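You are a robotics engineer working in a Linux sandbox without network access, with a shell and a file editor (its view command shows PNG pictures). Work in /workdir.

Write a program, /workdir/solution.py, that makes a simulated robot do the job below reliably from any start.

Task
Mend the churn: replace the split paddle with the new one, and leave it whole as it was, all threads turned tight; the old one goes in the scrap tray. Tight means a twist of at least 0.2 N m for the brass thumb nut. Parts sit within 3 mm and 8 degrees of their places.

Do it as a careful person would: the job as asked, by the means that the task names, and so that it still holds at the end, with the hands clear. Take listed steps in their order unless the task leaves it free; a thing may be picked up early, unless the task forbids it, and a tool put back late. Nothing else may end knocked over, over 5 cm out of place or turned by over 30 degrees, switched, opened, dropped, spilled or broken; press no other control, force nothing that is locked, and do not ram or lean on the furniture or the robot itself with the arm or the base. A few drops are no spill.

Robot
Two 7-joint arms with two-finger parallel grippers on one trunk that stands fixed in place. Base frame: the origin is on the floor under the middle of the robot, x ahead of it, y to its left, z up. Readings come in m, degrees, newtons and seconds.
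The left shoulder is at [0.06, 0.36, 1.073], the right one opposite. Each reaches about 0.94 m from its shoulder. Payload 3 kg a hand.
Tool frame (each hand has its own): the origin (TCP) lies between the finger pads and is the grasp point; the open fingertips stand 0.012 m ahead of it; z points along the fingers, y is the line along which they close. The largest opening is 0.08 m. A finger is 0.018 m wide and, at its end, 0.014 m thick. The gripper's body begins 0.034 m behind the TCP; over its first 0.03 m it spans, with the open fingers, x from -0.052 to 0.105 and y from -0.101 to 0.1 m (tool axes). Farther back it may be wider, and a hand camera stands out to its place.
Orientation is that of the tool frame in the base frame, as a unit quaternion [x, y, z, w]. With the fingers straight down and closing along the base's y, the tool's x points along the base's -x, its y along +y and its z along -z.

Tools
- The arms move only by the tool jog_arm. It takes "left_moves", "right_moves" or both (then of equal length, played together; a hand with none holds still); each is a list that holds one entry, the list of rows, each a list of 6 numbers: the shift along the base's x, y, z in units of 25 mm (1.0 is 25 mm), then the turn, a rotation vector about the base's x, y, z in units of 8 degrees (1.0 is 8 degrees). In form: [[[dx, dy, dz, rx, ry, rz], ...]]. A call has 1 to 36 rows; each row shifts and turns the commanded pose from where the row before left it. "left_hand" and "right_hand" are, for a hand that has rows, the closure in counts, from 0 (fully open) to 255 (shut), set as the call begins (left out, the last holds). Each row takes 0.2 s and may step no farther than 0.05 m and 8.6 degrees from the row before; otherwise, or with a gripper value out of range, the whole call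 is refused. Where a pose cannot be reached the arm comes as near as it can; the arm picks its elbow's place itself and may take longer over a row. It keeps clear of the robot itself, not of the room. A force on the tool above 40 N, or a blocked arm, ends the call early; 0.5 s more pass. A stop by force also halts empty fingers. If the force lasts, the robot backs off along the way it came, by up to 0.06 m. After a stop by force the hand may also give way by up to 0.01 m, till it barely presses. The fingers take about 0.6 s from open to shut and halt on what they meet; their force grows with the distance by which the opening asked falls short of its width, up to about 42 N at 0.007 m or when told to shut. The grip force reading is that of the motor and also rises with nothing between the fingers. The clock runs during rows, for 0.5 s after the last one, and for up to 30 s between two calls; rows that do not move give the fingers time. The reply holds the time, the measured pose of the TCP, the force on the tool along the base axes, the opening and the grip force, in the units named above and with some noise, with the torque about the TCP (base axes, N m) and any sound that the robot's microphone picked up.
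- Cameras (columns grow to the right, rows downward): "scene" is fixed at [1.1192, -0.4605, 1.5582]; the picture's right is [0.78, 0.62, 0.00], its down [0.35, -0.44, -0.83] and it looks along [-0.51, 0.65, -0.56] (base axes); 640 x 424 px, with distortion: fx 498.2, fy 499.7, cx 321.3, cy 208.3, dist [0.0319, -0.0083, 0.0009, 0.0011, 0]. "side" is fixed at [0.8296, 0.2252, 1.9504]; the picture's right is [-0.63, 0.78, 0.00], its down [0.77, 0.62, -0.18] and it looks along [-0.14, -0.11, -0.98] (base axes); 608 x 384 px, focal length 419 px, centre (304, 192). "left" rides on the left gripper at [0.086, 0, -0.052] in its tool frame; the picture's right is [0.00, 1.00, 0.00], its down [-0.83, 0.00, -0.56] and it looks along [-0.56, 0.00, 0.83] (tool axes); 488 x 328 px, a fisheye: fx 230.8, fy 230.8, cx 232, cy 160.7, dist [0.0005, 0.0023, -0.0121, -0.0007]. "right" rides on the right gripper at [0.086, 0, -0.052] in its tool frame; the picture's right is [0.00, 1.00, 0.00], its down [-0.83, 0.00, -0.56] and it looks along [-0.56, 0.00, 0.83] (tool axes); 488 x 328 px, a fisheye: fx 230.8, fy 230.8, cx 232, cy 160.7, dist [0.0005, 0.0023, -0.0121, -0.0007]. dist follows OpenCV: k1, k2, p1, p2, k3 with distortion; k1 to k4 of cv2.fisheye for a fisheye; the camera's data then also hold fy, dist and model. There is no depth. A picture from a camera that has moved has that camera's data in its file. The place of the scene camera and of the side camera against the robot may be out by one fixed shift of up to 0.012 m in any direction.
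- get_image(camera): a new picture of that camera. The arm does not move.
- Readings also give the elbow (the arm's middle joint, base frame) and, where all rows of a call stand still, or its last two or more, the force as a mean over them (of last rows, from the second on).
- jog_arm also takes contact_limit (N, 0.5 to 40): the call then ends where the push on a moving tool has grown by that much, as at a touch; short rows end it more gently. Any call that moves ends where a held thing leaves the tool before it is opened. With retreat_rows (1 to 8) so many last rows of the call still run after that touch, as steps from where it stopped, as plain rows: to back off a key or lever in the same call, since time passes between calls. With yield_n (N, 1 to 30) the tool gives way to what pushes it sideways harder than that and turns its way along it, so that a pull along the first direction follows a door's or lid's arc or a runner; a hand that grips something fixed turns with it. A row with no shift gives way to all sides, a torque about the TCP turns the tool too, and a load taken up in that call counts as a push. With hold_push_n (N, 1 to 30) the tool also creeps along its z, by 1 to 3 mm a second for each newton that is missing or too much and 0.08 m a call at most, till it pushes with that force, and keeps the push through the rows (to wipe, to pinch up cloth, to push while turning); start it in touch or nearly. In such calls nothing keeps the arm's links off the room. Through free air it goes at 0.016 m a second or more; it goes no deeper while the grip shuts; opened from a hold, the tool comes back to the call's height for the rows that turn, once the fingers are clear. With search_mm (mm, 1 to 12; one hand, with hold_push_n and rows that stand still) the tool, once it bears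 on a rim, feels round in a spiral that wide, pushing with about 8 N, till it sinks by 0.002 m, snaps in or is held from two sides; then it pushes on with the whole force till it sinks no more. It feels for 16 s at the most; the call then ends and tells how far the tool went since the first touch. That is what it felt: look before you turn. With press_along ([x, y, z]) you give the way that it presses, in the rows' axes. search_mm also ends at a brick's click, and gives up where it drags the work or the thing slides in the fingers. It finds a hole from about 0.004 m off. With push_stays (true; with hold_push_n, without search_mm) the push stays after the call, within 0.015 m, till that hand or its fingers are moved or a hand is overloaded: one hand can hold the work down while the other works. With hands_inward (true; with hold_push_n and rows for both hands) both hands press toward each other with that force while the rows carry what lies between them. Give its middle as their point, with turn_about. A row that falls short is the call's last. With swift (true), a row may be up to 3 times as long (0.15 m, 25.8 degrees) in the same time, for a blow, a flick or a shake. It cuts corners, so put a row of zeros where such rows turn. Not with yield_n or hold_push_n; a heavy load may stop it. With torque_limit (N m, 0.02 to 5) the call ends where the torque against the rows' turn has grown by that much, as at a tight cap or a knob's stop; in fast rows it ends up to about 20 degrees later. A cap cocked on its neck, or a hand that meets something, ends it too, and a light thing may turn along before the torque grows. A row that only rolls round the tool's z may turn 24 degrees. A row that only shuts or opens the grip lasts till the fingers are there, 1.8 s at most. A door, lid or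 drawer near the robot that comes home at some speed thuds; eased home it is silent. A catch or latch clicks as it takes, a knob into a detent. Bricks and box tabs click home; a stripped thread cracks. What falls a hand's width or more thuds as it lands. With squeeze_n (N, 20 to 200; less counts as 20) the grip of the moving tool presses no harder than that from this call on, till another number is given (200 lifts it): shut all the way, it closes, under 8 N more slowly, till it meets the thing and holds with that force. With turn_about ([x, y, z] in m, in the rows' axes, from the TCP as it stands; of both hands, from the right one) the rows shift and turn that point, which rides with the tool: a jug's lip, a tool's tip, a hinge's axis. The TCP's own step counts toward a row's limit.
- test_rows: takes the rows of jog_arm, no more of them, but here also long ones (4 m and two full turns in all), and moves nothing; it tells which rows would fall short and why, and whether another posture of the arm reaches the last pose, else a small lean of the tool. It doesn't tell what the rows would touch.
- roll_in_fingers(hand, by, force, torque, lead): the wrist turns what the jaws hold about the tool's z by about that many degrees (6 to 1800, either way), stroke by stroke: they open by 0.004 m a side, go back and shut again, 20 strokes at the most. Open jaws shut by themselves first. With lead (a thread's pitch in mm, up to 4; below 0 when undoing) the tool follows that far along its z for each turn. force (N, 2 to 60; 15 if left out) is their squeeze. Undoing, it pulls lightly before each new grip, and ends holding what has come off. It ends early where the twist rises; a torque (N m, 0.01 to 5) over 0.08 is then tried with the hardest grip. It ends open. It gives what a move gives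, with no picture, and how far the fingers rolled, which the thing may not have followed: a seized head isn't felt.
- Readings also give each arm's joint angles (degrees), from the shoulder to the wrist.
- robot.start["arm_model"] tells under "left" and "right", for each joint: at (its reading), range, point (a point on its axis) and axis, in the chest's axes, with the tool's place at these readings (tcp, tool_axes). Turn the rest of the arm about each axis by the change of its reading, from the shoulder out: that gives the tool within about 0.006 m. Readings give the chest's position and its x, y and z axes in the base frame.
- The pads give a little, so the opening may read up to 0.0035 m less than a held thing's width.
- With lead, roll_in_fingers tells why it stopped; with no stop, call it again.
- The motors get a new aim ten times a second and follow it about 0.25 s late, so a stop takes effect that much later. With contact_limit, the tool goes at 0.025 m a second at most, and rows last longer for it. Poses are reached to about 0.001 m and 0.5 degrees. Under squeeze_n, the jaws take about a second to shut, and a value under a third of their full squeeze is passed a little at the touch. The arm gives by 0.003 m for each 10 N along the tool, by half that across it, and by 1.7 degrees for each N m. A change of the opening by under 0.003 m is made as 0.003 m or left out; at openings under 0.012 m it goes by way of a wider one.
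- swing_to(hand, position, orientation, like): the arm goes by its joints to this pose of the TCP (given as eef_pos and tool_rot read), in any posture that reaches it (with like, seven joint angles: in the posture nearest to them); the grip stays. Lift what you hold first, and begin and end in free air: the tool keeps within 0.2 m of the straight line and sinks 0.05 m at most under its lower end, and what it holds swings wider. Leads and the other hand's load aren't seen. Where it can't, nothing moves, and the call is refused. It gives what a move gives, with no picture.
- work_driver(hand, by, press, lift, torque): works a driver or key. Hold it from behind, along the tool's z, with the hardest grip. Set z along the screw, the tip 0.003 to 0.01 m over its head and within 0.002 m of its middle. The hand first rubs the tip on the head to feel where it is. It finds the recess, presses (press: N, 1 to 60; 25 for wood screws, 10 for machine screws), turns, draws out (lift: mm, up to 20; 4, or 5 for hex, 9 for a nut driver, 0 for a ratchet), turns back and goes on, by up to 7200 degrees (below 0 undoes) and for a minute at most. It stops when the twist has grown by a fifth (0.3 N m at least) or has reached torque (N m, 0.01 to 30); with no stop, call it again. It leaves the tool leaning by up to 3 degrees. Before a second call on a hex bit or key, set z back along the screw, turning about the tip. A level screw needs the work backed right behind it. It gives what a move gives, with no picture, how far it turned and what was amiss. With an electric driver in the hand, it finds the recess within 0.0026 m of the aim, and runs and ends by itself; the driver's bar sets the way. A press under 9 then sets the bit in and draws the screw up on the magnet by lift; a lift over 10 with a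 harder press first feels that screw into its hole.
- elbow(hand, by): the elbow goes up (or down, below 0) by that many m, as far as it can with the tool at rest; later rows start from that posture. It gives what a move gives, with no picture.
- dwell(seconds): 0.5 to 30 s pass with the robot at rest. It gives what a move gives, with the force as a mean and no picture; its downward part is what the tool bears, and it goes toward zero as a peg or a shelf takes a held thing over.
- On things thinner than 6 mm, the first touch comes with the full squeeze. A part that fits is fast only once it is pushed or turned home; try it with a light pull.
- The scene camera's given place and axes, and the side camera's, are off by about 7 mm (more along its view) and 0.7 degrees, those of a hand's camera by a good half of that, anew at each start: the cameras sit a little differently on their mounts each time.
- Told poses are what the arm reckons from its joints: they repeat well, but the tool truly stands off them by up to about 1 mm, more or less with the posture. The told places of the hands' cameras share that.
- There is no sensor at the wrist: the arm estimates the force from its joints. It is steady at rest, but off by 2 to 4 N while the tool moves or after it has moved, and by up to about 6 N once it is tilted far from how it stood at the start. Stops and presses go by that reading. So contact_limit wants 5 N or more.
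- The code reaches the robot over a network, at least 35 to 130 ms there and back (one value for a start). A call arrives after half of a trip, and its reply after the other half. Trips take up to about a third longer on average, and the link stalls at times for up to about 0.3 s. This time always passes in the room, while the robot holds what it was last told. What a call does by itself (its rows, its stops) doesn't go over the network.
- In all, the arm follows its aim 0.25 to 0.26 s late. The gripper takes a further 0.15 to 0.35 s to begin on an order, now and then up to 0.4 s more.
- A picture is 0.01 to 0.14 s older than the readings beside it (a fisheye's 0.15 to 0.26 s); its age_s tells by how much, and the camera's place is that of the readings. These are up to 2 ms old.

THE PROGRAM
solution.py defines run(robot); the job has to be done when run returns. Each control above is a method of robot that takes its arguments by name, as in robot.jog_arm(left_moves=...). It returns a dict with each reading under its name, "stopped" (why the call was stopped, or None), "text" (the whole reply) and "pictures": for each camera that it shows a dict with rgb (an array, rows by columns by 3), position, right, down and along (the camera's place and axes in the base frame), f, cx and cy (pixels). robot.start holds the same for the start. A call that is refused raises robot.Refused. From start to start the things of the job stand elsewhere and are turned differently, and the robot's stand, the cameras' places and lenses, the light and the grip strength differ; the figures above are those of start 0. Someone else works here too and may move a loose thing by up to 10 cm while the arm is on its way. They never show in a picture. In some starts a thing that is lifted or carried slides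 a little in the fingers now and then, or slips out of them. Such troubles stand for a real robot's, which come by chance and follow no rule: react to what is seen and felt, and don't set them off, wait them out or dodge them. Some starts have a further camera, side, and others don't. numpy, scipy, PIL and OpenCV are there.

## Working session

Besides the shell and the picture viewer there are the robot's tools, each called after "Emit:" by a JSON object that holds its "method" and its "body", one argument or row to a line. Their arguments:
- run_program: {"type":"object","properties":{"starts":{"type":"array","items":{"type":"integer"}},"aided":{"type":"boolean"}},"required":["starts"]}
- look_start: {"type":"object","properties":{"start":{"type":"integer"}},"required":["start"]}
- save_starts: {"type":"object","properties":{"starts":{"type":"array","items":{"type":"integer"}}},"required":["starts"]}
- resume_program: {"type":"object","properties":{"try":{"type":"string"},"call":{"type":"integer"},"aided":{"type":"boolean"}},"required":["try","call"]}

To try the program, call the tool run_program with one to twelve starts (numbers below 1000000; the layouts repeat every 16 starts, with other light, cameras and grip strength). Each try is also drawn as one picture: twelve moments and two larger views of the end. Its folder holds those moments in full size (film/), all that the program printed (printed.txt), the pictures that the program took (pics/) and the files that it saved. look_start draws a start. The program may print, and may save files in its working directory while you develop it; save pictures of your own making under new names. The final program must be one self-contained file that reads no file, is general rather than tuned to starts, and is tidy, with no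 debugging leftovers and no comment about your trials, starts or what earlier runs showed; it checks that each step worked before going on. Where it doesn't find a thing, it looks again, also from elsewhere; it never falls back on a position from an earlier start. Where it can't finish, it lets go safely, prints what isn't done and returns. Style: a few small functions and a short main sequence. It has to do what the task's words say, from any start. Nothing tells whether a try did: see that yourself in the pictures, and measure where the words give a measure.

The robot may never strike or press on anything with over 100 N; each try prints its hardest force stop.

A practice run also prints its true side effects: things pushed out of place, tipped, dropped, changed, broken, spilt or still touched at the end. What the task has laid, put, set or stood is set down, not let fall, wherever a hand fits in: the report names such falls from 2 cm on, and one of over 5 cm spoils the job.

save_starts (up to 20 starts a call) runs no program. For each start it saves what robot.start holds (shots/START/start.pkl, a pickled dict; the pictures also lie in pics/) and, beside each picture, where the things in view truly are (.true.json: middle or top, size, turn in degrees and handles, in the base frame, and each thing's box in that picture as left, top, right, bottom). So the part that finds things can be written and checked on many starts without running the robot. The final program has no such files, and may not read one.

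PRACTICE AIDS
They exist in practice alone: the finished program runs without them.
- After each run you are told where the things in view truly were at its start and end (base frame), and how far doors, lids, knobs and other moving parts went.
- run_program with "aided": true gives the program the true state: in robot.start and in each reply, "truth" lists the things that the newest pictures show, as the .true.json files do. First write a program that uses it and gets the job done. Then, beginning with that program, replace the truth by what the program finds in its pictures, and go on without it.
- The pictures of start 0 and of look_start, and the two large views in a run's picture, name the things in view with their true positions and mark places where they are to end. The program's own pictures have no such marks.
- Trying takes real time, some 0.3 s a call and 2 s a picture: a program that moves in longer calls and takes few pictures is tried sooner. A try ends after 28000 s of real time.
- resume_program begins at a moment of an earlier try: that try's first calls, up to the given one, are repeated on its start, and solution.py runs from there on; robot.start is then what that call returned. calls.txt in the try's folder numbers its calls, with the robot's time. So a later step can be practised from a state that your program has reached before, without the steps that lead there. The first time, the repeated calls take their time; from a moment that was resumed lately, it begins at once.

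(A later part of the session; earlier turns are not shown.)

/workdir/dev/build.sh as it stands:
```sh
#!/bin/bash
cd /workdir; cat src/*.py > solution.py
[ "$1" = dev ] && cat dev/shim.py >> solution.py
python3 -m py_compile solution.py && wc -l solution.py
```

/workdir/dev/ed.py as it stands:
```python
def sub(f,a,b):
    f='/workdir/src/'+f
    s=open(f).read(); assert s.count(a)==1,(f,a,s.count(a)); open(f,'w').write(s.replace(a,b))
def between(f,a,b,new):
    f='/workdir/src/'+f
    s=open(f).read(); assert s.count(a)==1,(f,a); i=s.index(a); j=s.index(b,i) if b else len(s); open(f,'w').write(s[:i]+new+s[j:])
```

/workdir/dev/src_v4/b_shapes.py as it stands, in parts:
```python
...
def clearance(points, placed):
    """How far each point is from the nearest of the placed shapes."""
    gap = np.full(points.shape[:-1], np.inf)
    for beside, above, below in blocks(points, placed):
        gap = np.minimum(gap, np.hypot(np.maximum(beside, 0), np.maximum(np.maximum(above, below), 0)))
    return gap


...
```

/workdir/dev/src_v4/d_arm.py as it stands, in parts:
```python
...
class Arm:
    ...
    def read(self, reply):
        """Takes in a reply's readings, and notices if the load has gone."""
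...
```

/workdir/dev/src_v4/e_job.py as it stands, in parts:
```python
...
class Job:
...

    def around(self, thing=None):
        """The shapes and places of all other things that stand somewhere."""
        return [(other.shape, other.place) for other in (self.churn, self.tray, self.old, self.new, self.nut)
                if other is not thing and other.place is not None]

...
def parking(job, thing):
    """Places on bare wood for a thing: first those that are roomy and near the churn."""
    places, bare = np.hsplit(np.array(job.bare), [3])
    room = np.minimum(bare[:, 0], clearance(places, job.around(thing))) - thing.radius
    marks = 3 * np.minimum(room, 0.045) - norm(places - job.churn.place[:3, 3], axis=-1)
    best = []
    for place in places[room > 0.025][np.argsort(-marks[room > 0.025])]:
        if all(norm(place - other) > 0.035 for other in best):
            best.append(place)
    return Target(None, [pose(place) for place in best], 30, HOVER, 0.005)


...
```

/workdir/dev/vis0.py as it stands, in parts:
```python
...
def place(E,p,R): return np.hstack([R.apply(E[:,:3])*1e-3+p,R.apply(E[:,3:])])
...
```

```bash
cd /workdir; python3 - <<'EOF'
exec(open('/workdir/dev/ed.py').read())
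f='e_job.py'
sub(f,'''    def around(self, thing=None):
        """The shapes and places of all other things that stand somewhere."""
        return [(other.shape, other.place) for other in (self.churn, self.tray, self.old, self.new, self.nut)
                if other is not thing and other.place is not None]''','''    def around(self, *things):
        """The shapes and places of all other things that stand somewhere."""
        return [(other.shape, other.place) for other in (self.churn, self.tray, self.old, self.new, self.nut)
                if other not in things and other.place is not None]''')
sub(f,'''    """Places on bare wood for a thing: first those that are roomy and near the churn."""
    places, bare = np.hsplit(np.array(job.bare), [3])
    room = np.minimum(bare[:, 0], clearance(places, job.around(thing))) - thing.radius
    marks = 3 * np.minimum(room, 0.045) - norm(places - job.churn.place[:3, 3], axis=-1)
''','''    """Places on bare wood for a thing: first those that are roomy, near the churn and not behind another thing."""
    (places, bare), churn = np.hsplit(np.array(job.bare), [3]), job.churn.place[:3, 3]
    room = np.minimum(bare[:, 0], clearance(places, job.around(thing))) - thing.radius
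    lane = clearance(np.linspace(churn, places, 16), job.around(thing, job.churn)).min(axis=0) - thing.radius
    marks = 3 * np.minimum(room, 0.045) + 4 * np.minimum(lane, 0.015) - norm(places - churn, axis=-1)
''')
EOF
dev/build.sh dev; python3 dev/p11.py | awk '{print}' | grep -E "L 1|L13|L 5|L12"
```

```text
1452 solution.py
030_start65   L 1  160  -50 d 168 clear  75 |  -40 -190 d 194 clear  17 74
032_start81   L 1  160 -150 d 219 clear  35 |  -40 -190 d 194 clear  10 62
033_start113  L 1  160 -130 d 206 clear  43 |  -40 -210 d 214 clear  16 56
033_start97   L 1  140 -150 d 205 clear  31 |  -40 -190 d 194 clear  13 56
029_start21   L 5  -20  150 d 151 clear  77 |  -20  150 d 151 clear  77 67
030_start69   L 5    0  150 d 150 clear  74 |    0  150 d 150 clear  74 69
033_start85   L 5  -20  150 d 151 clear  79 |  -20  150 d 151 clear  79 70
030_start60   L12    0  150 d 150 clear  80 |    0  150 d 150 clear  80 63
032_start76   L12  -20  150 d 151 clear  87 |  -20  150 d 151 clear  87 61
033_start92   L12  -20  150 d 151 clear  81 |  -20  150 d 151 clear  81 54
030_start61   L13  -40 -130 d 136 clear  81 |  -40 -130 d 136 clear  81 75
032_start77   L13  -40 -130 d 136 clear  71 |  -40 -130 d 136 clear  71 65
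```

```bash
cd /workdir; (timeout 550 python3 dev/mock.py 16 > /tmp/m1.txt 2>&1 & timeout 550 python3 dev/mock.py 16 r > /tmp/m2.txt 2>&1; wait); tail -20 /tmp/m1.txt; tail -20 /tmp/m2.txt
```

```text
The churn is mended.
9 churn [0.68 0.05] rel [ 0.171 -0.08 ] ('right', 21, 0.0368) t 307 calls 132 pics 14 room 0.012 cpu 2.4 []
The thumb nut is home and stands a twist of 0.40 N m.
The churn is mended.
10 churn [0.68 0.1 ] rel [ 0.031 -0.248] ('right', 7, 0.0368) t 295 calls 130 pics 14 room 0.012 cpu 2.3 []
The thumb nut is home and stands a twist of 0.40 N m.
The churn is mended.
11 churn [0.68 0.1 ] rel [ 0.141 -0.194] ('right', 7, 0.0368) t 295 calls 130 pics 14 room 0.012 cpu 2.3 []
The thumb nut is home and stands a twist of 0.40 N m.
The churn is mended.
12 churn [0.63 0.2 ] rel [ 0.02  -0.113] ('right', 21, 0.0368) t 296 calls 130 pics 14 room 0.012 cpu 2.5 []
The thumb nut is home and stands a twist of 0.40 N m.
The churn is mended.
13 churn [0.68 0.05] rel [ 0.075 -0.136] ('right', 0, 0.0368) t 289 calls 130 pics 14 room 0.012 cpu 2.4 []
The thumb nut is home and stands a twist of 0.40 N m.
The churn is mended.
14 churn [0.68 0.05] rel [-0.023 -0.268] ('right', 0, 0.0368) t 295 calls 130 pics 14 room 0.012 cpu 2.4 []
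The thumb nut is home and stands a twist of 0.40 N m.
The churn is mended.
15 churn [0.68 0.05] rel [ 0.055 -0.297] ('right', 0, 0.0368) t 306 calls 132 pics 14 room 0.012 cpu 2.5 []
The churn is mended.
9 churn [0.68 0.05] rel [ 0.126 -0.11 ] ('right', 7, 0.0368) t 289 calls 130 pics 14 room 0.010 cpu 2.3 []
The thumb nut is home and stands a twist of 0.40 N m.
The churn is mended.
10 churn [0.68 0.1 ] rel [ 0.066 -0.277] ('right', 7, 0.0368) t 295 calls 130 pics 14 room 0.012 cpu 2.2 []
The thumb nut is home and stands a twist of 0.40 N m.
The churn is mended.
11 churn [0.68 0.1 ] rel [ 0.217 -0.15 ] ('right', 28, 0.006) t 294 calls 129 pics 14 room 0.012 cpu 2.5 []
The thumb nut is home and stands a twist of 0.40 N m.
The churn is mended.
12 churn [0.63 0.2 ] rel [ 0.033 -0.157] ('right', 14, 0.0368) t 296 calls 130 pics 14 room 0.012 cpu 2.5 []
The thumb nut is home and stands a twist of 0.40 N m.
The churn is mended.
13 churn [0.68 0.05] rel [ 0.03  -0.161] ('right', 0, 0.0368) t 290 calls 130 pics 14 room 0.012 cpu 2.6 []
The thumb nut is home and stands a twist of 0.40 N m.
The churn is mended.
14 churn [0.68 0.05] rel [ 0.007 -0.177] ('left', 7, 0.0368) t 287 calls 128 pics 14 room 0.009 cpu 2.3 []
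The thumb nut is home and stands a twist of 0.40 N m.
The churn is mended.
15 churn [0.68 0.05] rel [ 0.113 -0.251] ('right', 0, 0.0368) t 306 calls 132 pics 14 room 0.012 cpu 2.5 []
```

```bash
cd /workdir; grep -c mended /tmp/m1.txt /tmp/m2.txt; dev/build.sh final; cp solution.py dev/final_b.py; awk 'length>120' solution.py | wc -l
```

```text
/tmp/m1.txt:16
/tmp/m2.txt:16
1374 solution.py
0
```

Emit:
{"method": "run_program", "body": {
  "starts": [120,121,122,123,124,125,126,127,128,129,130,131]
}}

```text
start 120: the program ran to its end; ended at 294 s after 165 calls; force stops 0; side effects: none; picture: runs/034_start120/film.png
truly, at the start (base frame, m): new paddle middle [0.775, 0.135, 0.882], turned -154.0 degrees; brass thumb nut middle [0.63, 0.2, 1.017], turned -90.0 degrees; split paddle middle [0.63, 0.2, 0.986], turned -90.0 degrees; scrap tray top [0.65, 0.384, 0.864], turned -80.0 degrees
truly, at the end (base frame, m): new paddle middle [0.63, 0.2, 0.986], turned -90.0 degrees; brass thumb nut middle [0.63, 0.2, 1.017], turned 63.0 degrees; split paddle middle [0.651, 0.383, 0.886], turned -82.0 degrees; scrap tray top [0.65, 0.384, 0.864], turned -80.0 degrees
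truly, parts that move: keeper tray slides from 0 (shut) to 270 (open) mm: 0.1 at the start, 0.1 to 0.1 on the way, 0.1 at the end; ripening tomato tray slides from 0 (shut) to 270 (open) mm: 0 at the start, 0 to 0 on the way, 0 at the end; produce scale pan slides from -1 (shut) to 14 (open) mm: 0 at the start, 0 to 0 on the way, 0 at the end
The thumb nut is home and stands a twist of 0.42 N m.
The churn is mended.

start 121: the program ran to its end; ended at 309 s after 184 calls; force stops 0; side effects: none; picture: runs/034_start121/film.png
truly, at the start (base frame, m): new paddle middle [0.851, -0.03, 0.882], turned -10.0 degrees; brass thumb nut middle [0.68, 0.05, 1.017], turned -90.0 degrees; split paddle middle [0.68, 0.05, 0.986], turned -90.0 degrees; scrap tray top [0.746, 0.23, 0.864], turned -96.0 degrees; scrap tray middle [0.746, 0.23, 0.871], turned -96.0 degrees
truly, at the end (base frame, m): new paddle middle [0.68, 0.05, 0.986], turned 0.0 degrees; brass thumb nut middle [0.68, 0.05, 1.017], turned 77.0 degrees; split paddle middle [0.746, 0.231, 0.886], turned -97.0 degrees; scrap tray top [0.746, 0.23, 0.864], turned -96.0 degrees
truly, parts that move: ripening tomato tray slides from 0 (shut) to 270 (open) mm: 0 at the start, 0 to 0 on the way, 0 at the end; keeper tray slides from 0 (shut) to 270 (open) mm: 0.1 at the start, 0.1 to 0.1 on the way, 0.1 at the end; winter lemon tray slides from 0 (shut) to 270 (open) mm: 0 at the start, 0 to 0 on the way, 0 at the end; early quince tray slides from 0 (shut) to 270 (open) mm: 0 at the start, 0 to 0 on the way, 0 at the end; pippin tray slides from 0 (shut) to 270 (open) mm: 0 at the start, 0 to 0 on the way, 0 at the end; pearmain tray slides from 0 (shut) to 270 (open) mm: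 0 at the start, 0 to 0 on the way, 0 at the end; produce scale pan slides from -1 (shut) to 14 (open) mm: 0 at the start, 0 to 0 on the way, 0 at the end
The thumb nut is home and stands a twist of 0.52 N m.
The churn is mended.

start 122: the program ran to its end; ended at 354 s after 193 calls; force stops 0; side effects: none; picture: runs/034_start122/film.png
truly, at the start (base frame, m): new paddle middle [0.711, -0.148, 0.882], turned -116.0 degrees; brass thumb nut middle [0.68, 0.1, 1.017], turned -90.0 degrees; split paddle middle [0.68, 0.1, 0.986], turned -90.0 degrees; scrap tray top [0.822, 0.3, 0.864], turned -72.0 degrees
truly, at the end (base frame, m): new paddle middle [0.68, 0.1, 0.986], turned -90.0 degrees; brass thumb nut middle [0.68, 0.1, 1.017], turned 73.0 degrees; split paddle middle [0.824, 0.299, 0.886], turned -103.0 degrees; scrap tray top [0.822, 0.3, 0.864], turned -72.0 degrees
truly, parts that move: keeper tray slides from 0 (shut) to 270 (open) mm: 0.1 at the start, 0.1 to 0.1 on the way, 0.1 at the end; ripening tomato tray slides from 0 (shut) to 270 (open) mm: 0 at the start, 0 to 0 on the way, 0 at the end; winter lemon tray slides from 0 (shut) to 270 (open) mm: 0 at the start, 0 to 0 on the way, 0 at the end; early quince tray slides from 0 (shut) to 270 (open) mm: 0 at the start, 0 to 0 on the way, 0 at the end; pippin tray slides from 0 (shut) to 270 (open) mm: 0 at the start, 0 to 0 on the way, 0 at the end; produce scale pan slides from -1 (shut) to 14 (open) mm: 0 at the start, 0 to 0 on the way, 0 at the end; pearmain tray slides from 0 (shut) to 270 (open) mm: 0 at the start, 0 to 0 on the way, 0 at the end
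the thumb nut slipped out of the fingers; looking for it
The thumb nut is home and stands a twist of 0.33 N m.
The churn is mended.

start 123: the program ran to its end; ended at 302 s after 168 calls; force stops 0; side effects: none; picture: runs/034_start123/film.png
truly, at the start (base frame, m): new paddle middle [0.821, -0.094, 0.882], turned 18.0 degrees; brass thumb nut middle [0.68, 0.1, 1.017], turned -90.0 degrees; split paddle middle [0.68, 0.1, 0.986], turned -90.0 degrees; scrap tray top [0.726, 0.371, 0.864], turned -96.0 degrees
truly, at the end (base frame, m): new paddle middle [0.68, 0.1, 0.986], turned 90.0 degrees; brass thumb nut middle [0.68, 0.1, 1.017], turned 74.0 degrees; split paddle middle [0.724, 0.371, 0.886], turned -96.0 degrees; scrap tray top [0.726, 0.371, 0.864], turned -96.0 degrees
truly, parts that move: keeper tray slides from 0 (shut) to 270 (open) mm: 0.1 at the start, 0.1 to 0.1 on the way, 0.1 at the end; ripening tomato tray slides from 0 (shut) to 270 (open) mm: 0 at the start, 0 to 0 on the way, 0 at the end; early quince tray slides from 0 (shut) to 270 (open) mm: 0 at the start, 0 to 0 on the way, 0 at the end; pippin tray slides from 0 (shut) to 270 (open) mm: 0 at the start, 0 to 0 on the way, 0 at the end; pearmain tray slides from 0 (shut) to 270 (open) mm: 0 at the start, 0 to 0 on the way, 0 at the end; produce scale pan slides from -1 (shut) to 14 (open) mm: 0 at the start, 0 to 0 on the way, 0 at the end
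The thumb nut is home and stands a twist of 0.42 N m.
The churn is mended.

start 124: the program ran to its end; ended at 300 s after 175 calls; force stops 0; side effects: none; picture: runs/034_start124/film.png
truly, at the start (base frame, m): new paddle middle [0.65, 0.087, 0.882], turned 140.0 degrees; brass thumb nut middle [0.63, 0.2, 1.017], turned -90.0 degrees; split paddle middle [0.63, 0.2, 0.986], turned -90.0 degrees; scrap tray top [0.743, 0.461, 0.864], turned -67.0 degrees
truly, at the end (base frame, m): new paddle middle [0.63, 0.2, 0.986], turned 90.0 degrees; brass thumb nut middle [0.63, 0.2, 1.017], turned -63.0 degrees; split paddle middle [0.745, 0.459, 0.886], turned -96.0 degrees; scrap tray top [0.743, 0.461, 0.864], turned -67.0 degrees
truly, parts that move: keeper tray slides from 0 (shut) to 270 (open) mm: 0.1 at the start, 0.1 to 0.1 on the way, 0.1 at the end; ripening tomato tray slides from 0 (shut) to 270 (open) mm: 0 at the start, 0 to 0 on the way, 0 at the end; pippin tray slides from 0 (shut) to 270 (open) mm: 0 at the start, 0 to 0 on the way, 0 at the end; pearmain tray slides from 0 (shut) to 270 (open) mm: 0 at the start, 0 to 0 on the way, 0 at the end; winter lemon tray slides from 0 (shut) to 270 (open) mm: 0 at the start, 0 to 0 on the way, 0 at the end
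The thumb nut is home and stands a twist of 0.38 N m.
The churn is mended.

start 125: the program ran to its end; ended at 307 s after 183 calls; force stops 0; side effects: none; picture: runs/034_start125/film.png
truly, at the start (base frame, m): new paddle middle [0.755, -0.086, 0.882], turned 110.0 degrees; brass thumb nut middle [0.68, 0.05, 1.017], turned -90.0 degrees; split paddle middle [0.68, 0.05, 0.986], turned -90.0 degrees; scrap tray top [0.7, 0.244, 0.864], turned -74.0 degrees
truly, at the end (base frame, m): new paddle middle [0.68, 0.05, 0.986], turned 89.0 degrees; brass thumb nut middle [0.68, 0.05, 1.017], turned 84.0 degrees; split paddle middle [0.701, 0.245, 0.886], turned -103.0 degrees; scrap tray top [0.7, 0.244, 0.864], turned -74.0 degrees
truly, parts that move: keeper tray slides from 0 (shut) to 270 (open) mm: 0.1 at the start, 0.1 to 0.1 on the way, 0.1 at the end; ripening tomato tray slides from 0 (shut) to 270 (open) mm: 0 at the start, 0 to 0 on the way, 0 at the end; winter lemon tray slides from 0 (shut) to 270 (open) mm: 0 at the start, 0 to 0 on the way, 0 at the end; early quince tray slides from 0 (shut) to 270 (open) mm: 0 at the start, 0 to 0 on the way, 0 at the end; pippin tray slides from 0 (shut) to 270 (open) mm: 0 at the start, 0 to 0 on the way, 0 at the end; pearmain tray slides from 0 (shut) to 270 (open) mm: 0 at the start, 0 to 0 on the way, 0 at the end; produce scale pan slides from -1 (shut) to 14 (open) mm: 0 at the start, 0 to 0 on the way, 0 at the end
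The thumb nut is home and stands a twist of 0.43 N m.
The churn is mended.

start 126: the program ran to its end; ended at 323 s after 183 calls; force stops 0; side effects: none; picture: runs/034_start126/film.png
truly, at the start (base frame, m): new paddle middle [0.657, -0.218, 0.882], turned -62.0 degrees; brass thumb nut middle [0.68, 0.05, 1.017], turned -90.0 degrees; split paddle middle [0.68, 0.05, 0.986], turned -90.0 degrees; scrap tray top [0.794, 0.23, 0.864], turned -85.0 degrees
truly, at the end (base frame, m): new paddle middle [0.68, 0.05, 0.986], turned -90.0 degrees; brass thumb nut middle [0.68, 0.05, 1.017], turned 78.0 degrees; split paddle middle [0.796, 0.228, 0.886], turned -84.0 degrees; scrap tray top [0.794, 0.23, 0.864], turned -85.0 degrees
truly, parts that move: ripening tomato tray slides from 0 (shut) to 270 (open) mm: 0 at the start, 0 to 0 on the way, 0 at the end; keeper tray slides from 0 (shut) to 270 (open) mm: 0.1 at the start, 0.1 to 0.1 on the way, 0.1 at the end; pippin tray slides from 0 (shut) to 270 (open) mm: 0 at the start, 0 to 0 on the way, 0 at the end; produce scale pan slides from -1 (shut) to 14 (open) mm: 0 at the start, 0 to 0 on the way, 0 at the end
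The thumb nut is home and stands a twist of 0.38 N m.
The churn is mended.

start 127: the program ran to its end; ended at 305 s after 173 calls; force stops 0; side effects: none; picture: runs/034_start127/film.png
truly, at the start (base frame, m): new paddle middle [0.735, -0.247, 0.882], turned -126.0 degrees; brass thumb nut middle [0.68, 0.05, 1.017], turned -90.0 degrees; split paddle middle [0.68, 0.05, 0.986], turned -90.0 degrees; scrap tray top [0.689, 0.312, 0.864], turned -91.0 degrees
truly, at the end (base frame, m): new paddle middle [0.68, 0.05, 0.986], turned -89.0 degrees; brass thumb nut middle [0.68, 0.05, 1.017], turned 80.0 degrees; split paddle middle [0.689, 0.313, 0.886], turned -90.0 degrees; scrap tray top [0.689, 0.312, 0.864], turned -91.0 degrees
truly, parts that move: ripening tomato tray slides from 0 (shut) to 270 (open) mm: 0 at the start, 0 to 0 on the way, 0 at the end; keeper tray slides from 0 (shut) to 270 (open) mm: 0.1 at the start, 0.1 to 0.1 on the way, 0.1 at the end; winter lemon tray slides from 0 (shut) to 270 (open) mm: 0 at the start, 0 to 0 on the way, 0 at the end; early quince tray slides from 0 (shut) to 270 (open) mm: 0 at the start, 0 to 0 on the way, 0 at the end; pippin tray slides from 0 (shut) to 270 (open) mm: 0 at the start, 0 to 0 on the way, 0 at the end; pearmain tray slides from 0 (shut) to 270 (open) mm: 0 at the start, 0 to 0 on the way, 0 at the end
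The thumb nut is home and stands a twist of 0.40 N m.
The churn is mended.

start 128: the program ran to its end; ended at 351 s after 200 calls; force stops 0; side effects: none; picture: runs/034_start128/film.png
truly, at the start (base frame, m): new paddle middle [0.77, -0.102, 0.882], turned -137.0 degrees; brass thumb nut middle [0.73, 0.05, 1.017], turned -90.0 degrees; split paddle middle [0.73, 0.05, 0.986], turned -90.0 degrees; scrap tray top [0.826, 0.339, 0.864], turned -118.0 degrees
truly, at the end (base frame, m): new paddle middle [0.73, 0.05, 0.986], turned -179.0 degrees; brass thumb nut middle [0.73, 0.05, 1.017], turned -40.0 degrees; split paddle middle [0.827, 0.341, 0.886], turned -88.0 degrees; scrap tray top [0.826, 0.339, 0.864], turned -118.0 degrees
truly, parts that move: ripening tomato tray slides from 0 (shut) to 270 (open) mm: 0 at the start, 0 to 0 on the way, 0 at the end; keeper tray slides from 0 (shut) to 270 (open) mm: 0.1 at the start, 0.1 to 0.1 on the way, 0.1 at the end; pippin tray slides from 0 (shut) to 270 (open) mm: 0 at the start, 0 to 0 on the way, 0 at the end; pearmain tray slides from 0 (shut) to 270 (open) mm: 0 at the start, 0 to 0 on the way, 0 at the end; winter lemon tray slides from 0 (shut) to 270 (open) mm: 0 at the start, 0 to 0 on the way, 0 at the end; early quince tray slides from 0 (shut) to 270 (open) mm: 0 at the start, 0 to 0 on the way, 0 at the end
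the new paddle slipped out of the fingers; looking for it
The thumb nut is home and stands a twist of 0.31 N m.
The churn is mended.

start 129: the program ran to its end; ended at 303 s after 186 calls; force stops 0; side effects: none; picture: runs/034_start129/film.png
truly, at the start (base frame, m): new paddle middle [0.755, 0.025, 0.882], turned -69.0 degrees; brass thumb nut middle [0.73, 0.15, 1.017], turned -90.0 degrees; split paddle middle [0.73, 0.15, 0.986], turned -90.0 degrees; scrap tray top [0.784, 0.35, 0.864], turned -79.0 degrees
truly, at the end (base frame, m): new paddle middle [0.73, 0.15, 0.986], turned -89.0 degrees; brass thumb nut middle [0.73, 0.15, 1.017], turned 54.0 degrees; split paddle middle [0.783, 0.352, 0.886], turned -78.0 degrees; scrap tray top [0.784, 0.35, 0.864], turned -79.0 degrees
truly, parts that move: ripening tomato tray slides from 0 (shut) to 270 (open) mm: 0 at the start, 0 to 0 on the way, 0 at the end; keeper tray slides from 0 (shut) to 270 (open) mm: 0.1 at the start, 0.1 to 0.1 on the way, 0.1 at the end; winter lemon tray slides from 0 (shut) to 270 (open) mm: 0 at the start, 0 to 0 on the way, 0 at the end; early quince tray slides from 0 (shut) to 270 (open) mm: 0 at the start, 0 to 0 on the way, 0 at the end; pippin tray slides from 0 (shut) to 270 (open) mm: 0 at the start, 0 to 0 on the way, 0 at the end; pearmain tray slides from 0 (shut) to 270 (open) mm: 0 at the start, 0 to 0 on the way, 0 at the end
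The thumb nut is home and stands a twist of 0.42 N m.
The churn is mended.

start 130: the program ran to its end; ended at 317 s after 174 calls; force stops 0; side effects: none; picture: runs/034_start130/film.png
truly, at the start (base frame, m): new paddle middle [0.733, -0.116, 0.882], turned -20.0 degrees; brass thumb nut middle [0.68, 0.05, 1.017], turned -90.0 degrees; split paddle middle [0.68, 0.05, 0.986], turned -90.0 degrees; scrap tray top [0.814, 0.224, 0.864], turned -108.0 degrees
truly, at the end (base frame, m): new paddle middle [0.68, 0.05, 0.986], turned 0.0 degrees; brass thumb nut middle [0.68, 0.05, 1.017], turned -43.0 degrees; split paddle middle [0.817, 0.222, 0.886], turned -78.0 degrees; scrap tray top [0.814, 0.224, 0.864], turned -108.0 degrees
truly, parts that move: ripening tomato tray slides from 0 (shut) to 270 (open) mm: 0 at the start, 0 to 0 on the way, 0 at the end; keeper tray slides from 0 (shut) to 270 (open) mm: 0.1 at the start, 0.1 to 0.1 on the way, 0.1 at the end; pippin tray slides from 0 (shut) to 270 (open) mm: 0 at the start, 0 to 0 on the way, 0 at the end; pearmain tray slides from 0 (shut) to 270 (open) mm: 0 at the start, 0 to 0 on the way, 0 at the end; produce scale pan slides from -1 (shut) to 14 (open) mm: 0 at the start, 0 to 0 on the way, 0 at the end; winter lemon tray slides from 0 (shut) to 270 (open) mm: 0 at the start, 0 to 0 on the way, 0 at the end; early quince tray slides from 0 (shut) to 270 (open) mm: 0 at the start, 0 to 0 on the way, 0 at the end
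The thumb nut is home and stands a twist of 0.48 N m.
The churn is mended.

start 131: the program ran to its end; ended at 303 s after 176 calls; force stops 0; side effects: none; picture: runs/034_start131/film.png
truly, at the start (base frame, m): new paddle middle [0.813, 0.051, 0.882], turned 109.0 degrees; brass thumb nut middle [0.68, 0.15, 1.017], turned -90.0 degrees; split paddle middle [0.68, 0.15, 0.986], turned -90.0 degrees; scrap tray top [0.761, 0.354, 0.864], turned -58.0 degrees
truly, at the end (base frame, m): new paddle middle [0.68, 0.15, 0.986], turned 180.0 degrees; brass thumb nut middle [0.68, 0.15, 1.017], turned 69.0 degrees; split paddle middle [0.761, 0.352, 0.886], turned -88.0 degrees; scrap tray top [0.761, 0.354, 0.864], turned -58.0 degrees
truly, parts that move: ripening tomato tray slides from 0 (shut) to 270 (open) mm: 0 at the start, 0 to 0 on the way, 0 at the end; keeper tray slides from 0 (shut) to 270 (open) mm: 0.1 at the start, 0.1 to 0.1 on the way, 0.1 at the end; winter lemon tray slides from 0 (shut) to 270 (open) mm: 0 at the start, 0 to 0 on the way, 0 at the end; early quince tray slides from 0 (shut) to 270 (open) mm: 0 at the start, 0 to 0 on the way, 0 at the end; pippin tray slides from 0 (shut) to 270 (open) mm: 0 at the start, 0 to 0 on the way, 0 at the end; pearmain tray slides from 0 (shut) to 270 (open) mm: 0 at the start, 0 to 0 on the way, 0 at the end; produce scale pan slides from -1 (shut) to 14 (open) mm: 0 at the start, 0 to 0 on the way, 0 at the end
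The thumb nut is home and stands a twist of 0.47 N m.
The churn is mended.
```

View /workdir/runs/034_start122/film.png

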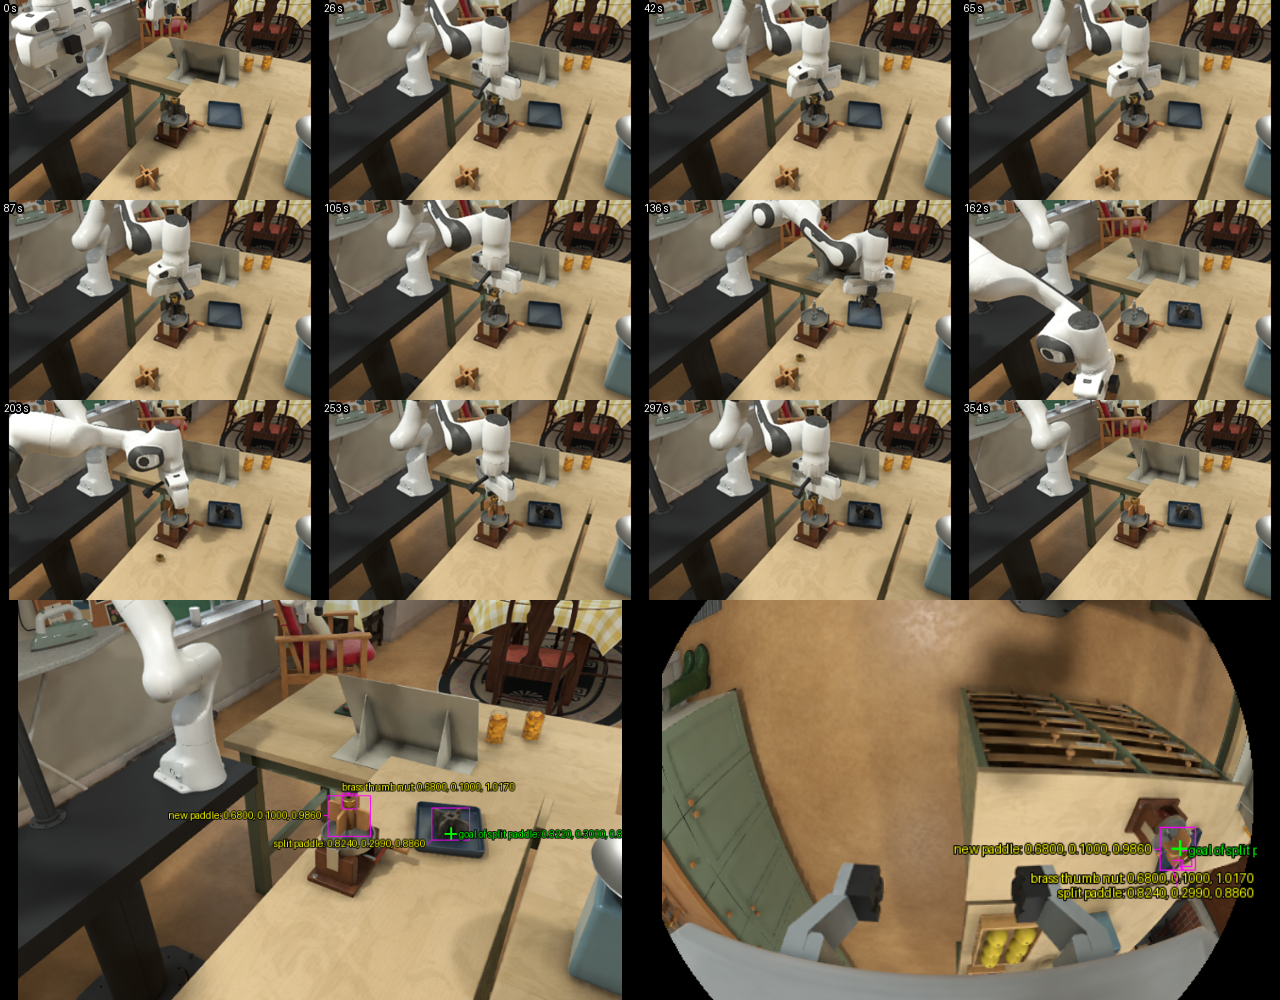

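```bash
cd /workdir; cat runs/034_start128/printed.txt; sed -n 1,12p runs/034_start128/calls.txt
```

```text
the new paddle slipped out of the fingers; looking for it
The thumb nut is home and stands a twist of 0.31 N m.
The churn is mended.
1 3.3 s jog_arm
2 9.6 s jog_arm
3 9.7 s get_image
4 11.9 s jog_arm
5 12.7 s jog_arm
6 12.7 s get_image
7 14.4 s jog_arm
8 15.2 s jog_arm
9 16.1 s jog_arm
10 17.6 s jog_arm
11 18.4 s jog_arm
12 20.3 s jog_arm
```

Emit:
{"method": "run_program", "body": {
  "starts": [132,133,134,135,136,137,138,139,140,141,142,143]
}}

```text
start 132: the program ran to its end; ended at 320 s after 178 calls; force stops 0; side effects: none; picture: runs/035_start132/film.png
truly, at the start (base frame, m): new paddle middle [0.802, -0.18, 0.882], turned 114.0 degrees; brass thumb nut middle [0.68, 0.05, 1.017], turned -90.0 degrees; split paddle middle [0.68, 0.05, 0.986], turned -90.0 degrees; scrap tray top [0.697, 0.249, 0.864], turned -93.0 degrees; scrap tray middle [0.697, 0.249, 0.871], turned -93.0 degrees
truly, at the end (base frame, m): new paddle middle [0.68, 0.05, 0.986], turned 90.0 degrees; brass thumb nut middle [0.68, 0.05, 1.017], turned 84.0 degrees; split paddle middle [0.695, 0.251, 0.886], turned -93.0 degrees; scrap tray top [0.697, 0.249, 0.864], turned -93.0 degrees
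truly, parts that move: ripening tomato tray slides from 0 (shut) to 270 (open) mm: 0 at the start, 0 to 0 on the way, 0 at the end; keeper tray slides from 0 (shut) to 270 (open) mm: 0.1 at the start, 0.1 to 0.1 on the way, 0.1 at the end; winter lemon tray slides from 0 (shut) to 270 (open) mm: 0 at the start, 0 to 0 on the way, 0 at the end; early quince tray slides from 0 (shut) to 270 (open) mm: 0 at the start, 0 to 0 on the way, 0 at the end; pippin tray slides from 0 (shut) to 270 (open) mm: 0 at the start, 0 to 0 on the way, 0 at the end; pearmain tray slides from 0 (shut) to 270 (open) mm: 0 at the start, 0 to 0 on the way, 0 at the end; produce scale pan slides from -1 (shut) to 14 (open) mm: 0 at the start, 0 to 0 on the way, 0 at the end
The thumb nut is home and stands a twist of 0.37 N m.
The churn is mended.

start 133: the program ran to its end; ended at 321 s after 175 calls; force stops 0; side effects: none; picture: runs/035_start133/film.png
truly, at the start (base frame, m): new paddle middle [0.67, -0.081, 0.882], turned 50.0 degrees; brass thumb nut middle [0.68, 0.05, 1.017], turned -90.0 degrees; split paddle middle [0.68, 0.05, 0.986], turned -90.0 degrees; scrap tray top [0.761, 0.342, 0.864], turned -101.0 degrees; scrap tray middle [0.761, 0.342, 0.871], turned -101.0 degrees
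truly, at the end (base frame, m): new paddle middle [0.68, 0.05, 0.986], turned 90.0 degrees; brass thumb nut middle [0.68, 0.05, 1.017], turned -67.0 degrees; split paddle middle [0.763, 0.34, 0.886], turned -102.0 degrees; scrap tray top [0.761, 0.342, 0.864], turned -101.0 degrees
truly, parts that move: ripening tomato tray slides from 0 (shut) to 270 (open) mm: 0 at the start, 0 to 0 on the way, 0 at the end; keeper tray slides from 0 (shut) to 270 (open) mm: 0.1 at the start, 0.1 to 0.1 on the way, 0.1 at the end; pippin tray slides from 0 (shut) to 270 (open) mm: 0 at the start, 0 to 0 on the way, 0 at the end; produce scale pan slides from -1 (shut) to 14 (open) mm: 0 at the start, 0 to 0 on the way, 0 at the end; pearmain tray slides from 0 (shut) to 270 (open) mm: 0 at the start, 0 to 0 on the way, 0 at the end; winter lemon tray slides from 0 (shut) to 270 (open) mm: 0 at the start, 0 to 0 on the way, 0 at the end
The thumb nut is home and stands a twist of 0.40 N m.
The churn is mended.

start 134: the program ran to its end; ended at 309 s after 178 calls; force stops 0; side effects: none; picture: runs/035_start134/film.png
truly, at the start (base frame, m): new paddle middle [0.747, -0.127, 0.882], turned -144.0 degrees; brass thumb nut middle [0.68, 0.15, 1.017], turned -90.0 degrees; split paddle middle [0.68, 0.15, 0.986], turned -90.0 degrees; scrap tray top [0.753, 0.389, 0.864], turned -99.0 degrees
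truly, at the end (base frame, m): new paddle middle [0.68, 0.15, 0.986], turned 180.0 degrees; brass thumb nut middle [0.68, 0.15, 1.017], turned 56.0 degrees; split paddle middle [0.754, 0.388, 0.886], turned -99.0 degrees; scrap tray top [0.753, 0.389, 0.864], turned -99.0 degrees
truly, parts that move: ripening tomato tray slides from 0 (shut) to 270 (open) mm: 0 at the start, 0 to 0 on the way, 0 at the end; keeper tray slides from 0 (shut) to 270 (open) mm: 0.1 at the start, 0.1 to 0.1 on the way, 0.1 at the end; winter lemon tray slides from 0 (shut) to 270 (open) mm: 0 at the start, 0 to 0 on the way, 0 at the end; early quince tray slides from 0 (shut) to 270 (open) mm: 0 at the start, 0 to 0 on the way, 0 at the end; pippin tray slides from 0 (shut) to 270 (open) mm: 0 at the start, 0 to 0 on the way, 0 at the end; pearmain tray slides from 0 (shut) to 270 (open) mm: 0 at the start, 0 to 0 on the way, 0 at the end
The thumb nut is home and stands a twist of 0.58 N m.
The churn is mended.

start 135: the program ran to its end; ended at 353 s after 182 calls; force stops 0; side effects: none; picture: runs/035_start135/film.png
truly, at the start (base frame, m): new paddle middle [0.762, -0.095, 0.882], turned 129.0 degrees; brass thumb nut middle [0.68, 0.1, 1.017], turned -90.0 degrees; split paddle middle [0.68, 0.1, 0.986], turned -90.0 degrees; scrap tray top [0.788, 0.341, 0.864], turned -51.0 degrees
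truly, at the end (base frame, m): new paddle middle [0.68, 0.1, 0.986], turned -180.0 degrees; brass thumb nut middle [0.68, 0.1, 1.017], turned -47.0 degrees; split paddle middle [0.791, 0.34, 0.886], turned -81.0 degrees; scrap tray top [0.788, 0.341, 0.864], turned -51.0 degrees
truly, parts that move: keeper tray slides from 0 (shut) to 270 (open) mm: 0.1 at the start, 0.1 to 0.1 on the way, 0.1 at the end; ripening tomato tray slides from 0 (shut) to 270 (open) mm: 0 at the start, 0 to 0 on the way, 0 at the end; pippin tray slides from 0 (shut) to 270 (open) mm: 0 at the start, 0 to 0 on the way, 0 at the end; pearmain tray slides from 0 (shut) to 270 (open) mm: 0 at the start, 0 to 0 on the way, 0 at the end; winter lemon tray slides from 0 (shut) to 270 (open) mm: 0 at the start, 0 to 0 on the way, 0 at the end; early quince tray slides from 0 (shut) to 270 (open) mm: 0 at the start, 0 to 0 on the way, 0 at the end
the split paddle slipped out of the fingers; looking for it
The thumb nut is home and stands a twist of 0.37 N m.
The churn is mended.

start 136: the program ran to its end; ended at 306 s after 165 calls; force stops 0; side effects: none; picture: runs/035_start136/film.png
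truly, at the start (base frame, m): new paddle middle [0.775, 0.135, 0.882], turned -154.0 degrees; brass thumb nut middle [0.63, 0.2, 1.017], turned -90.0 degrees; split paddle middle [0.63, 0.2, 0.986], turned -90.0 degrees; scrap tray top [0.65, 0.384, 0.864], turned -80.0 degrees
truly, at the end (base frame, m): new paddle middle [0.63, 0.2, 0.986], turned -90.0 degrees; brass thumb nut middle [0.63, 0.2, 1.017], turned 67.0 degrees; split paddle middle [0.651, 0.384, 0.886], turned -80.0 degrees; scrap tray top [0.65, 0.384, 0.864], turned -80.0 degrees; scrap tray middle [0.65, 0.384, 0.871], turned -80.0 degrees
truly, parts that move: keeper tray slides from 0 (shut) to 270 (open) mm: 0.1 at the start, 0.1 to 0.1 on the way, 0.1 at the end; ripening tomato tray slides from 0 (shut) to 270 (open) mm: 0 at the start, 0 to 0 on the way, 0 at the end; winter lemon tray slides from 0 (shut) to 270 (open) mm: 0 at the start, 0 to 0 on the way, 0 at the end; early quince tray slides from 0 (shut) to 270 (open) mm: 0 at the start, 0 to 0 on the way, 0 at the end; pippin tray slides from 0 (shut) to 270 (open) mm: 0 at the start, 0 to 0 on the way, 0 at the end; pearmain tray slides from 0 (shut) to 270 (open) mm: 0 at the start, 0 to 0 on the way, 0 at the end; produce scale pan slides from -1 (shut) to 14 (open) mm: 0 at the start, 0 to 0 on the way, 0 at the end
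The thumb nut is home and stands a twist of 0.42 N m.
The churn is mended.

start 137: the program ran to its end; ended at 320 s after 177 calls; force stops 0; side effects: none; picture: runs/035_start137/film.png
truly, at the start (base frame, m): new paddle middle [0.851, -0.03, 0.882], turned -10.0 degrees; brass thumb nut middle [0.68, 0.05, 1.017], turned -90.0 degrees; split paddle middle [0.68, 0.05, 0.986], turned -90.0 degrees; scrap tray top [0.746, 0.23, 0.864], turned -96.0 degrees; scrap tray middle [0.746, 0.23, 0.871], turned -96.0 degrees
truly, at the end (base frame, m): new paddle middle [0.68, 0.05, 0.986], turned 0.0 degrees; brass thumb nut middle [0.68, 0.05, 1.017], turned 76.0 degrees; split paddle middle [0.747, 0.227, 0.886], turned -97.0 degrees; scrap tray top [0.746, 0.23, 0.864], turned -96.0 degrees
truly, parts that move: keeper tray slides from 0 (shut) to 270 (open) mm: 0.1 at the start, 0.1 to 0.1 on the way, 0.1 at the end; ripening tomato tray slides from 0 (shut) to 270 (open) mm: 0 at the start, 0 to 0 on the way, 0 at the end; winter lemon tray slides from 0 (shut) to 270 (open) mm: 0 at the start, 0 to 0 on the way, 0 at the end; early quince tray slides from 0 (shut) to 270 (open) mm: 0 at the start, 0 to 0 on the way, 0 at the end; pippin tray slides from 0 (shut) to 270 (open) mm: 0 at the start, 0 to 0 on the way, 0 at the end; pearmain tray slides from 0 (shut) to 270 (open) mm: 0 at the start, 0 to 0 on the way, 0 at the end; produce scale pan slides from -1 (shut) to 14 (open) mm: 0 at the start, 0 to 0 on the way, 0 at the end
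The thumb nut is home and stands a twist of 0.28 N m.
The churn is mended.

start 138: the program ran to its end; ended at 356 s after 195 calls; force stops 0; side effects: none; picture: runs/035_start138/film.png
truly, at the start (base frame, m): new paddle middle [0.711, -0.148, 0.882], turned -116.0 degrees; brass thumb nut middle [0.68, 0.1, 1.017], turned -90.0 degrees; split paddle middle [0.68, 0.1, 0.986], turned -90.0 degrees; scrap tray top [0.822, 0.3, 0.864], turned -72.0 degrees
truly, at the end (base frame, m): new paddle middle [0.68, 0.1, 0.986], turned -90.0 degrees; brass thumb nut middle [0.68, 0.1, 1.017], turned -49.0 degrees; split paddle middle [0.824, 0.301, 0.886], turned -102.0 degrees; scrap tray top [0.822, 0.3, 0.864], turned -72.0 degrees
truly, parts that move: ripening tomato tray slides from 0 (shut) to 270 (open) mm: 0 at the start, 0 to 0 on the way, 0 at the end; keeper tray slides from 0 (shut) to 270 (open) mm: 0.1 at the start, 0.1 to 0.1 on the way, 0.1 at the end; pippin tray slides from 0 (shut) to 270 (open) mm: 0 at the start, 0 to 0 on the way, 0 at the end; pearmain tray slides from 0 (shut) to 270 (open) mm: 0 at the start, 0 to 0 on the way, 0 at the end; produce scale pan slides from -1 (shut) to 14 (open) mm: 0 at the start, 0 to 0 on the way, 0 at the end; winter lemon tray slides from 0 (shut) to 270 (open) mm: 0 at the start, 0 to 0 on the way, 0 at the end; early quince tray slides from 0 (shut) to 270 (open) mm: 0 at the start, 0 to 0 on the way, 0 at the end
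the split paddle slipped out of the fingers; looking for it
The thumb nut is home and stands a twist of 0.39 N m.
The churn is mended.

start 139: the program ran to its end; ended at 303 s after 167 calls; force stops 0; side effects: none; picture: runs/035_start139/film.png
truly, at the start (base frame, m): new paddle middle [0.821, -0.094, 0.882], turned 18.0 degrees; brass thumb nut middle [0.68, 0.1, 1.017], turned -90.0 degrees; split paddle middle [0.68, 0.1, 0.986], turned -90.0 degrees; scrap tray top [0.726, 0.371, 0.864], turned -96.0 degrees
truly, at the end (base frame, m): new paddle middle [0.68, 0.1, 0.986], turned 90.0 degrees; brass thumb nut middle [0.68, 0.1, 1.017], turned 80.0 degrees; split paddle middle [0.728, 0.372, 0.886], turned -96.0 degrees; scrap tray top [0.726, 0.371, 0.864], turned -96.0 degrees
truly, parts that move: keeper tray slides from 0 (shut) to 270 (open) mm: 0.1 at the start, 0.1 to 0.1 on the way, 0.1 at the end; ripening tomato tray slides from 0 (shut) to 270 (open) mm: 0 at the start, 0 to 0 on the way, 0 at the end; winter lemon tray slides from 0 (shut) to 270 (open) mm: 0 at the start, 0 to 0 on the way, 0 at the end; early quince tray slides from 0 (shut) to 270 (open) mm: 0 at the start, 0 to 0 on the way, 0 at the end; pippin tray slides from 0 (shut) to 270 (open) mm: 0 at the start, 0 to 0 on the way, 0 at the end; pearmain tray slides from 0 (shut) to 270 (open) mm: 0 at the start, 0 to 0 on the way, 0 at the end; produce scale pan slides from -1 (shut) to 14 (open) mm: 0 at the start, 0 to 0 on the way, 0 at the end
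The thumb nut is home and stands a twist of 0.29 N m.
The churn is mended.

start 140: the program ran to its end; ended at 315 s after 187 calls; force stops 0; side effects: none; picture: runs/035_start140/film.png
truly, at the start (base frame, m): new paddle middle [0.65, 0.087, 0.882], turned 140.0 degrees; brass thumb nut middle [0.63, 0.2, 1.017], turned -90.0 degrees; split paddle middle [0.63, 0.2, 0.986], turned -90.0 degrees; scrap tray top [0.743, 0.461, 0.864], turned -67.0 degrees
truly, at the end (base frame, m): new paddle middle [0.63, 0.2, 0.986], turned 90.0 degrees; brass thumb nut middle [0.63, 0.2, 1.017], turned -62.0 degrees; split paddle middle [0.744, 0.461, 0.886], turned -96.0 degrees; scrap tray top [0.743, 0.461, 0.864], turned -67.0 degrees
truly, parts that move: ripening tomato tray slides from 0 (shut) to 270 (open) mm: 0 at the start, 0 to 0 on the way, 0 at the end; keeper tray slides from 0 (shut) to 270 (open) mm: 0.1 at the start, 0.1 to 0.1 on the way, 0.1 at the end; pippin tray slides from 0 (shut) to 270 (open) mm: 0 at the start, 0 to 0 on the way, 0 at the end; pearmain tray slides from 0 (shut) to 270 (open) mm: 0 at the start, 0 to 0 on the way, 0 at the end; winter lemon tray slides from 0 (shut) to 270 (open) mm: 0 at the start, 0 to 0 on the way, 0 at the end; early quince tray slides from 0 (shut) to 270 (open) mm: 0 at the start, 0 to 0 on the way, 0 at the end
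The thumb nut is home and stands a twist of 0.36 N m.
The churn is mended.

start 141: the program ran to its end; ended at 299 s after 169 calls; force stops 0; side effects: none; picture: runs/035_start141/film.png
truly, at the start (base frame, m): new paddle middle [0.755, -0.086, 0.882], turned 110.0 degrees; brass thumb nut middle [0.68, 0.05, 1.017], turned -90.0 degrees; split paddle middle [0.68, 0.05, 0.986], turned -90.0 degrees; scrap tray top [0.7, 0.244, 0.864], turned -74.0 degrees; scrap tray middle [0.7, 0.244, 0.871], turned -74.0 degrees
truly, at the end (base frame, m): new paddle middle [0.68, 0.05, 0.986], turned 89.0 degrees; brass thumb nut middle [0.68, 0.05, 1.017], turned 88.0 degrees; split paddle middle [0.702, 0.246, 0.886], turned -104.0 degrees; scrap tray top [0.7, 0.244, 0.864], turned -74.0 degrees
truly, parts that move: ripening tomato tray slides from 0 (shut) to 270 (open) mm: 0 at the start, 0 to 0 on the way, 0 at the end; keeper tray slides from 0 (shut) to 270 (open) mm: 0.1 at the start, 0.1 to 0.1 on the way, 0.1 at the end; winter lemon tray slides from 0 (shut) to 270 (open) mm: 0 at the start, 0 to 0 on the way, 0 at the end; early quince tray slides from 0 (shut) to 270 (open) mm: 0 at the start, 0 to 0 on the way, 0 at the end; pippin tray slides from 0 (shut) to 270 (open) mm: 0 at the start, 0 to 0 on the way, 0 at the end; pearmain tray slides from 0 (shut) to 270 (open) mm: 0 at the start, 0 to 0 on the way, 0 at the end; produce scale pan slides from -1 (shut) to 14 (open) mm: 0 at the start, 0 to 0 on the way, 0 at the end
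The thumb nut is home and stands a twist of 0.34 N m.
The churn is mended.

start 142: the program ran to its end; ended at 323 s after 180 calls; force stops 0; side effects: none; picture: runs/035_start142/film.png
truly, at the start (base frame, m): new paddle middle [0.657, -0.218, 0.882], turned -62.0 degrees; brass thumb nut middle [0.68, 0.05, 1.017], turned -90.0 degrees; split paddle middle [0.68, 0.05, 0.986], turned -90.0 degrees; scrap tray top [0.794, 0.23, 0.864], turned -85.0 degrees
truly, at the end (base frame, m): new paddle middle [0.68, 0.05, 0.986], turned -90.0 degrees; brass thumb nut middle [0.68, 0.05, 1.017], turned 80.0 degrees; split paddle middle [0.796, 0.23, 0.886], turned -85.0 degrees; scrap tray top [0.794, 0.23, 0.864], turned -85.0 degrees
truly, parts that move: keeper tray slides from 0 (shut) to 270 (open) mm: 0.1 at the start, 0.1 to 0.1 on the way, 0.1 at the end; ripening tomato tray slides from 0 (shut) to 270 (open) mm: 0 at the start, 0 to 0 on the way, 0 at the end; winter lemon tray slides from 0 (shut) to 270 (open) mm: 0 at the start, 0 to 0 on the way, 0 at the end; early quince tray slides from 0 (shut) to 270 (open) mm: 0 at the start, 0 to 0 on the way, 0 at the end; pippin tray slides from 0 (shut) to 270 (open) mm: 0 at the start, 0 to 0 on the way, 0 at the end; produce scale pan slides from -1 (shut) to 14 (open) mm: 0 at the start, 0 to 0 on the way, 0 at the end; pearmain tray slides from 0 (shut) to 270 (open) mm: 0 at the start, 0 to 0 on the way, 0 at the end
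The thumb nut is home and stands a twist of 0.30 N m.
The churn is mended.

start 143: the program ran to its end; ended at 298 s after 167 calls; force stops 0; side effects: none; picture: runs/035_start143/film.png
truly, at the start (base frame, m): new paddle middle [0.735, -0.247, 0.882], turned -126.0 degrees; brass thumb nut middle [0.68, 0.05, 1.017], turned -90.0 degrees; split paddle middle [0.68, 0.05, 0.986], turned -90.0 degrees; scrap tray top [0.689, 0.312, 0.864], turned -91.0 degrees; scrap tray middle [0.689, 0.312, 0.871], turned -91.0 degrees
truly, at the end (base frame, m): new paddle middle [0.68, 0.05, 0.986], turned -90.0 degrees; brass thumb nut middle [0.68, 0.05, 1.017], turned 83.0 degrees; split paddle middle [0.691, 0.313, 0.886], turned -91.0 degrees; scrap tray top [0.689, 0.312, 0.864], turned -91.0 degrees
truly, parts that move: ripening tomato tray slides from 0 (shut) to 270 (open) mm: 0 at the start, 0 to 0 on the way, 0 at the end; keeper tray slides from 0 (shut) to 270 (open) mm: 0.1 at the start, 0.1 to 0.1 on the way, 0.1 at the end; winter lemon tray slides from 0 (shut) to 270 (open) mm: 0 at the start, 0 to 0 on the way, 0 at the end; early quince tray slides from 0 (shut) to 270 (open) mm: 0 at the start, 0 to 0 on the way, 0 at the end; pippin tray slides from 0 (shut) to 270 (open) mm: 0 at the start, 0 to 0 on the way, 0 at the end; pearmain tray slides from 0 (shut) to 270 (open) mm: 0 at the start, 0 to 0 on the way, 0 at the end
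The thumb nut is home and stands a twist of 0.42 N m.
The churn is mended.
```

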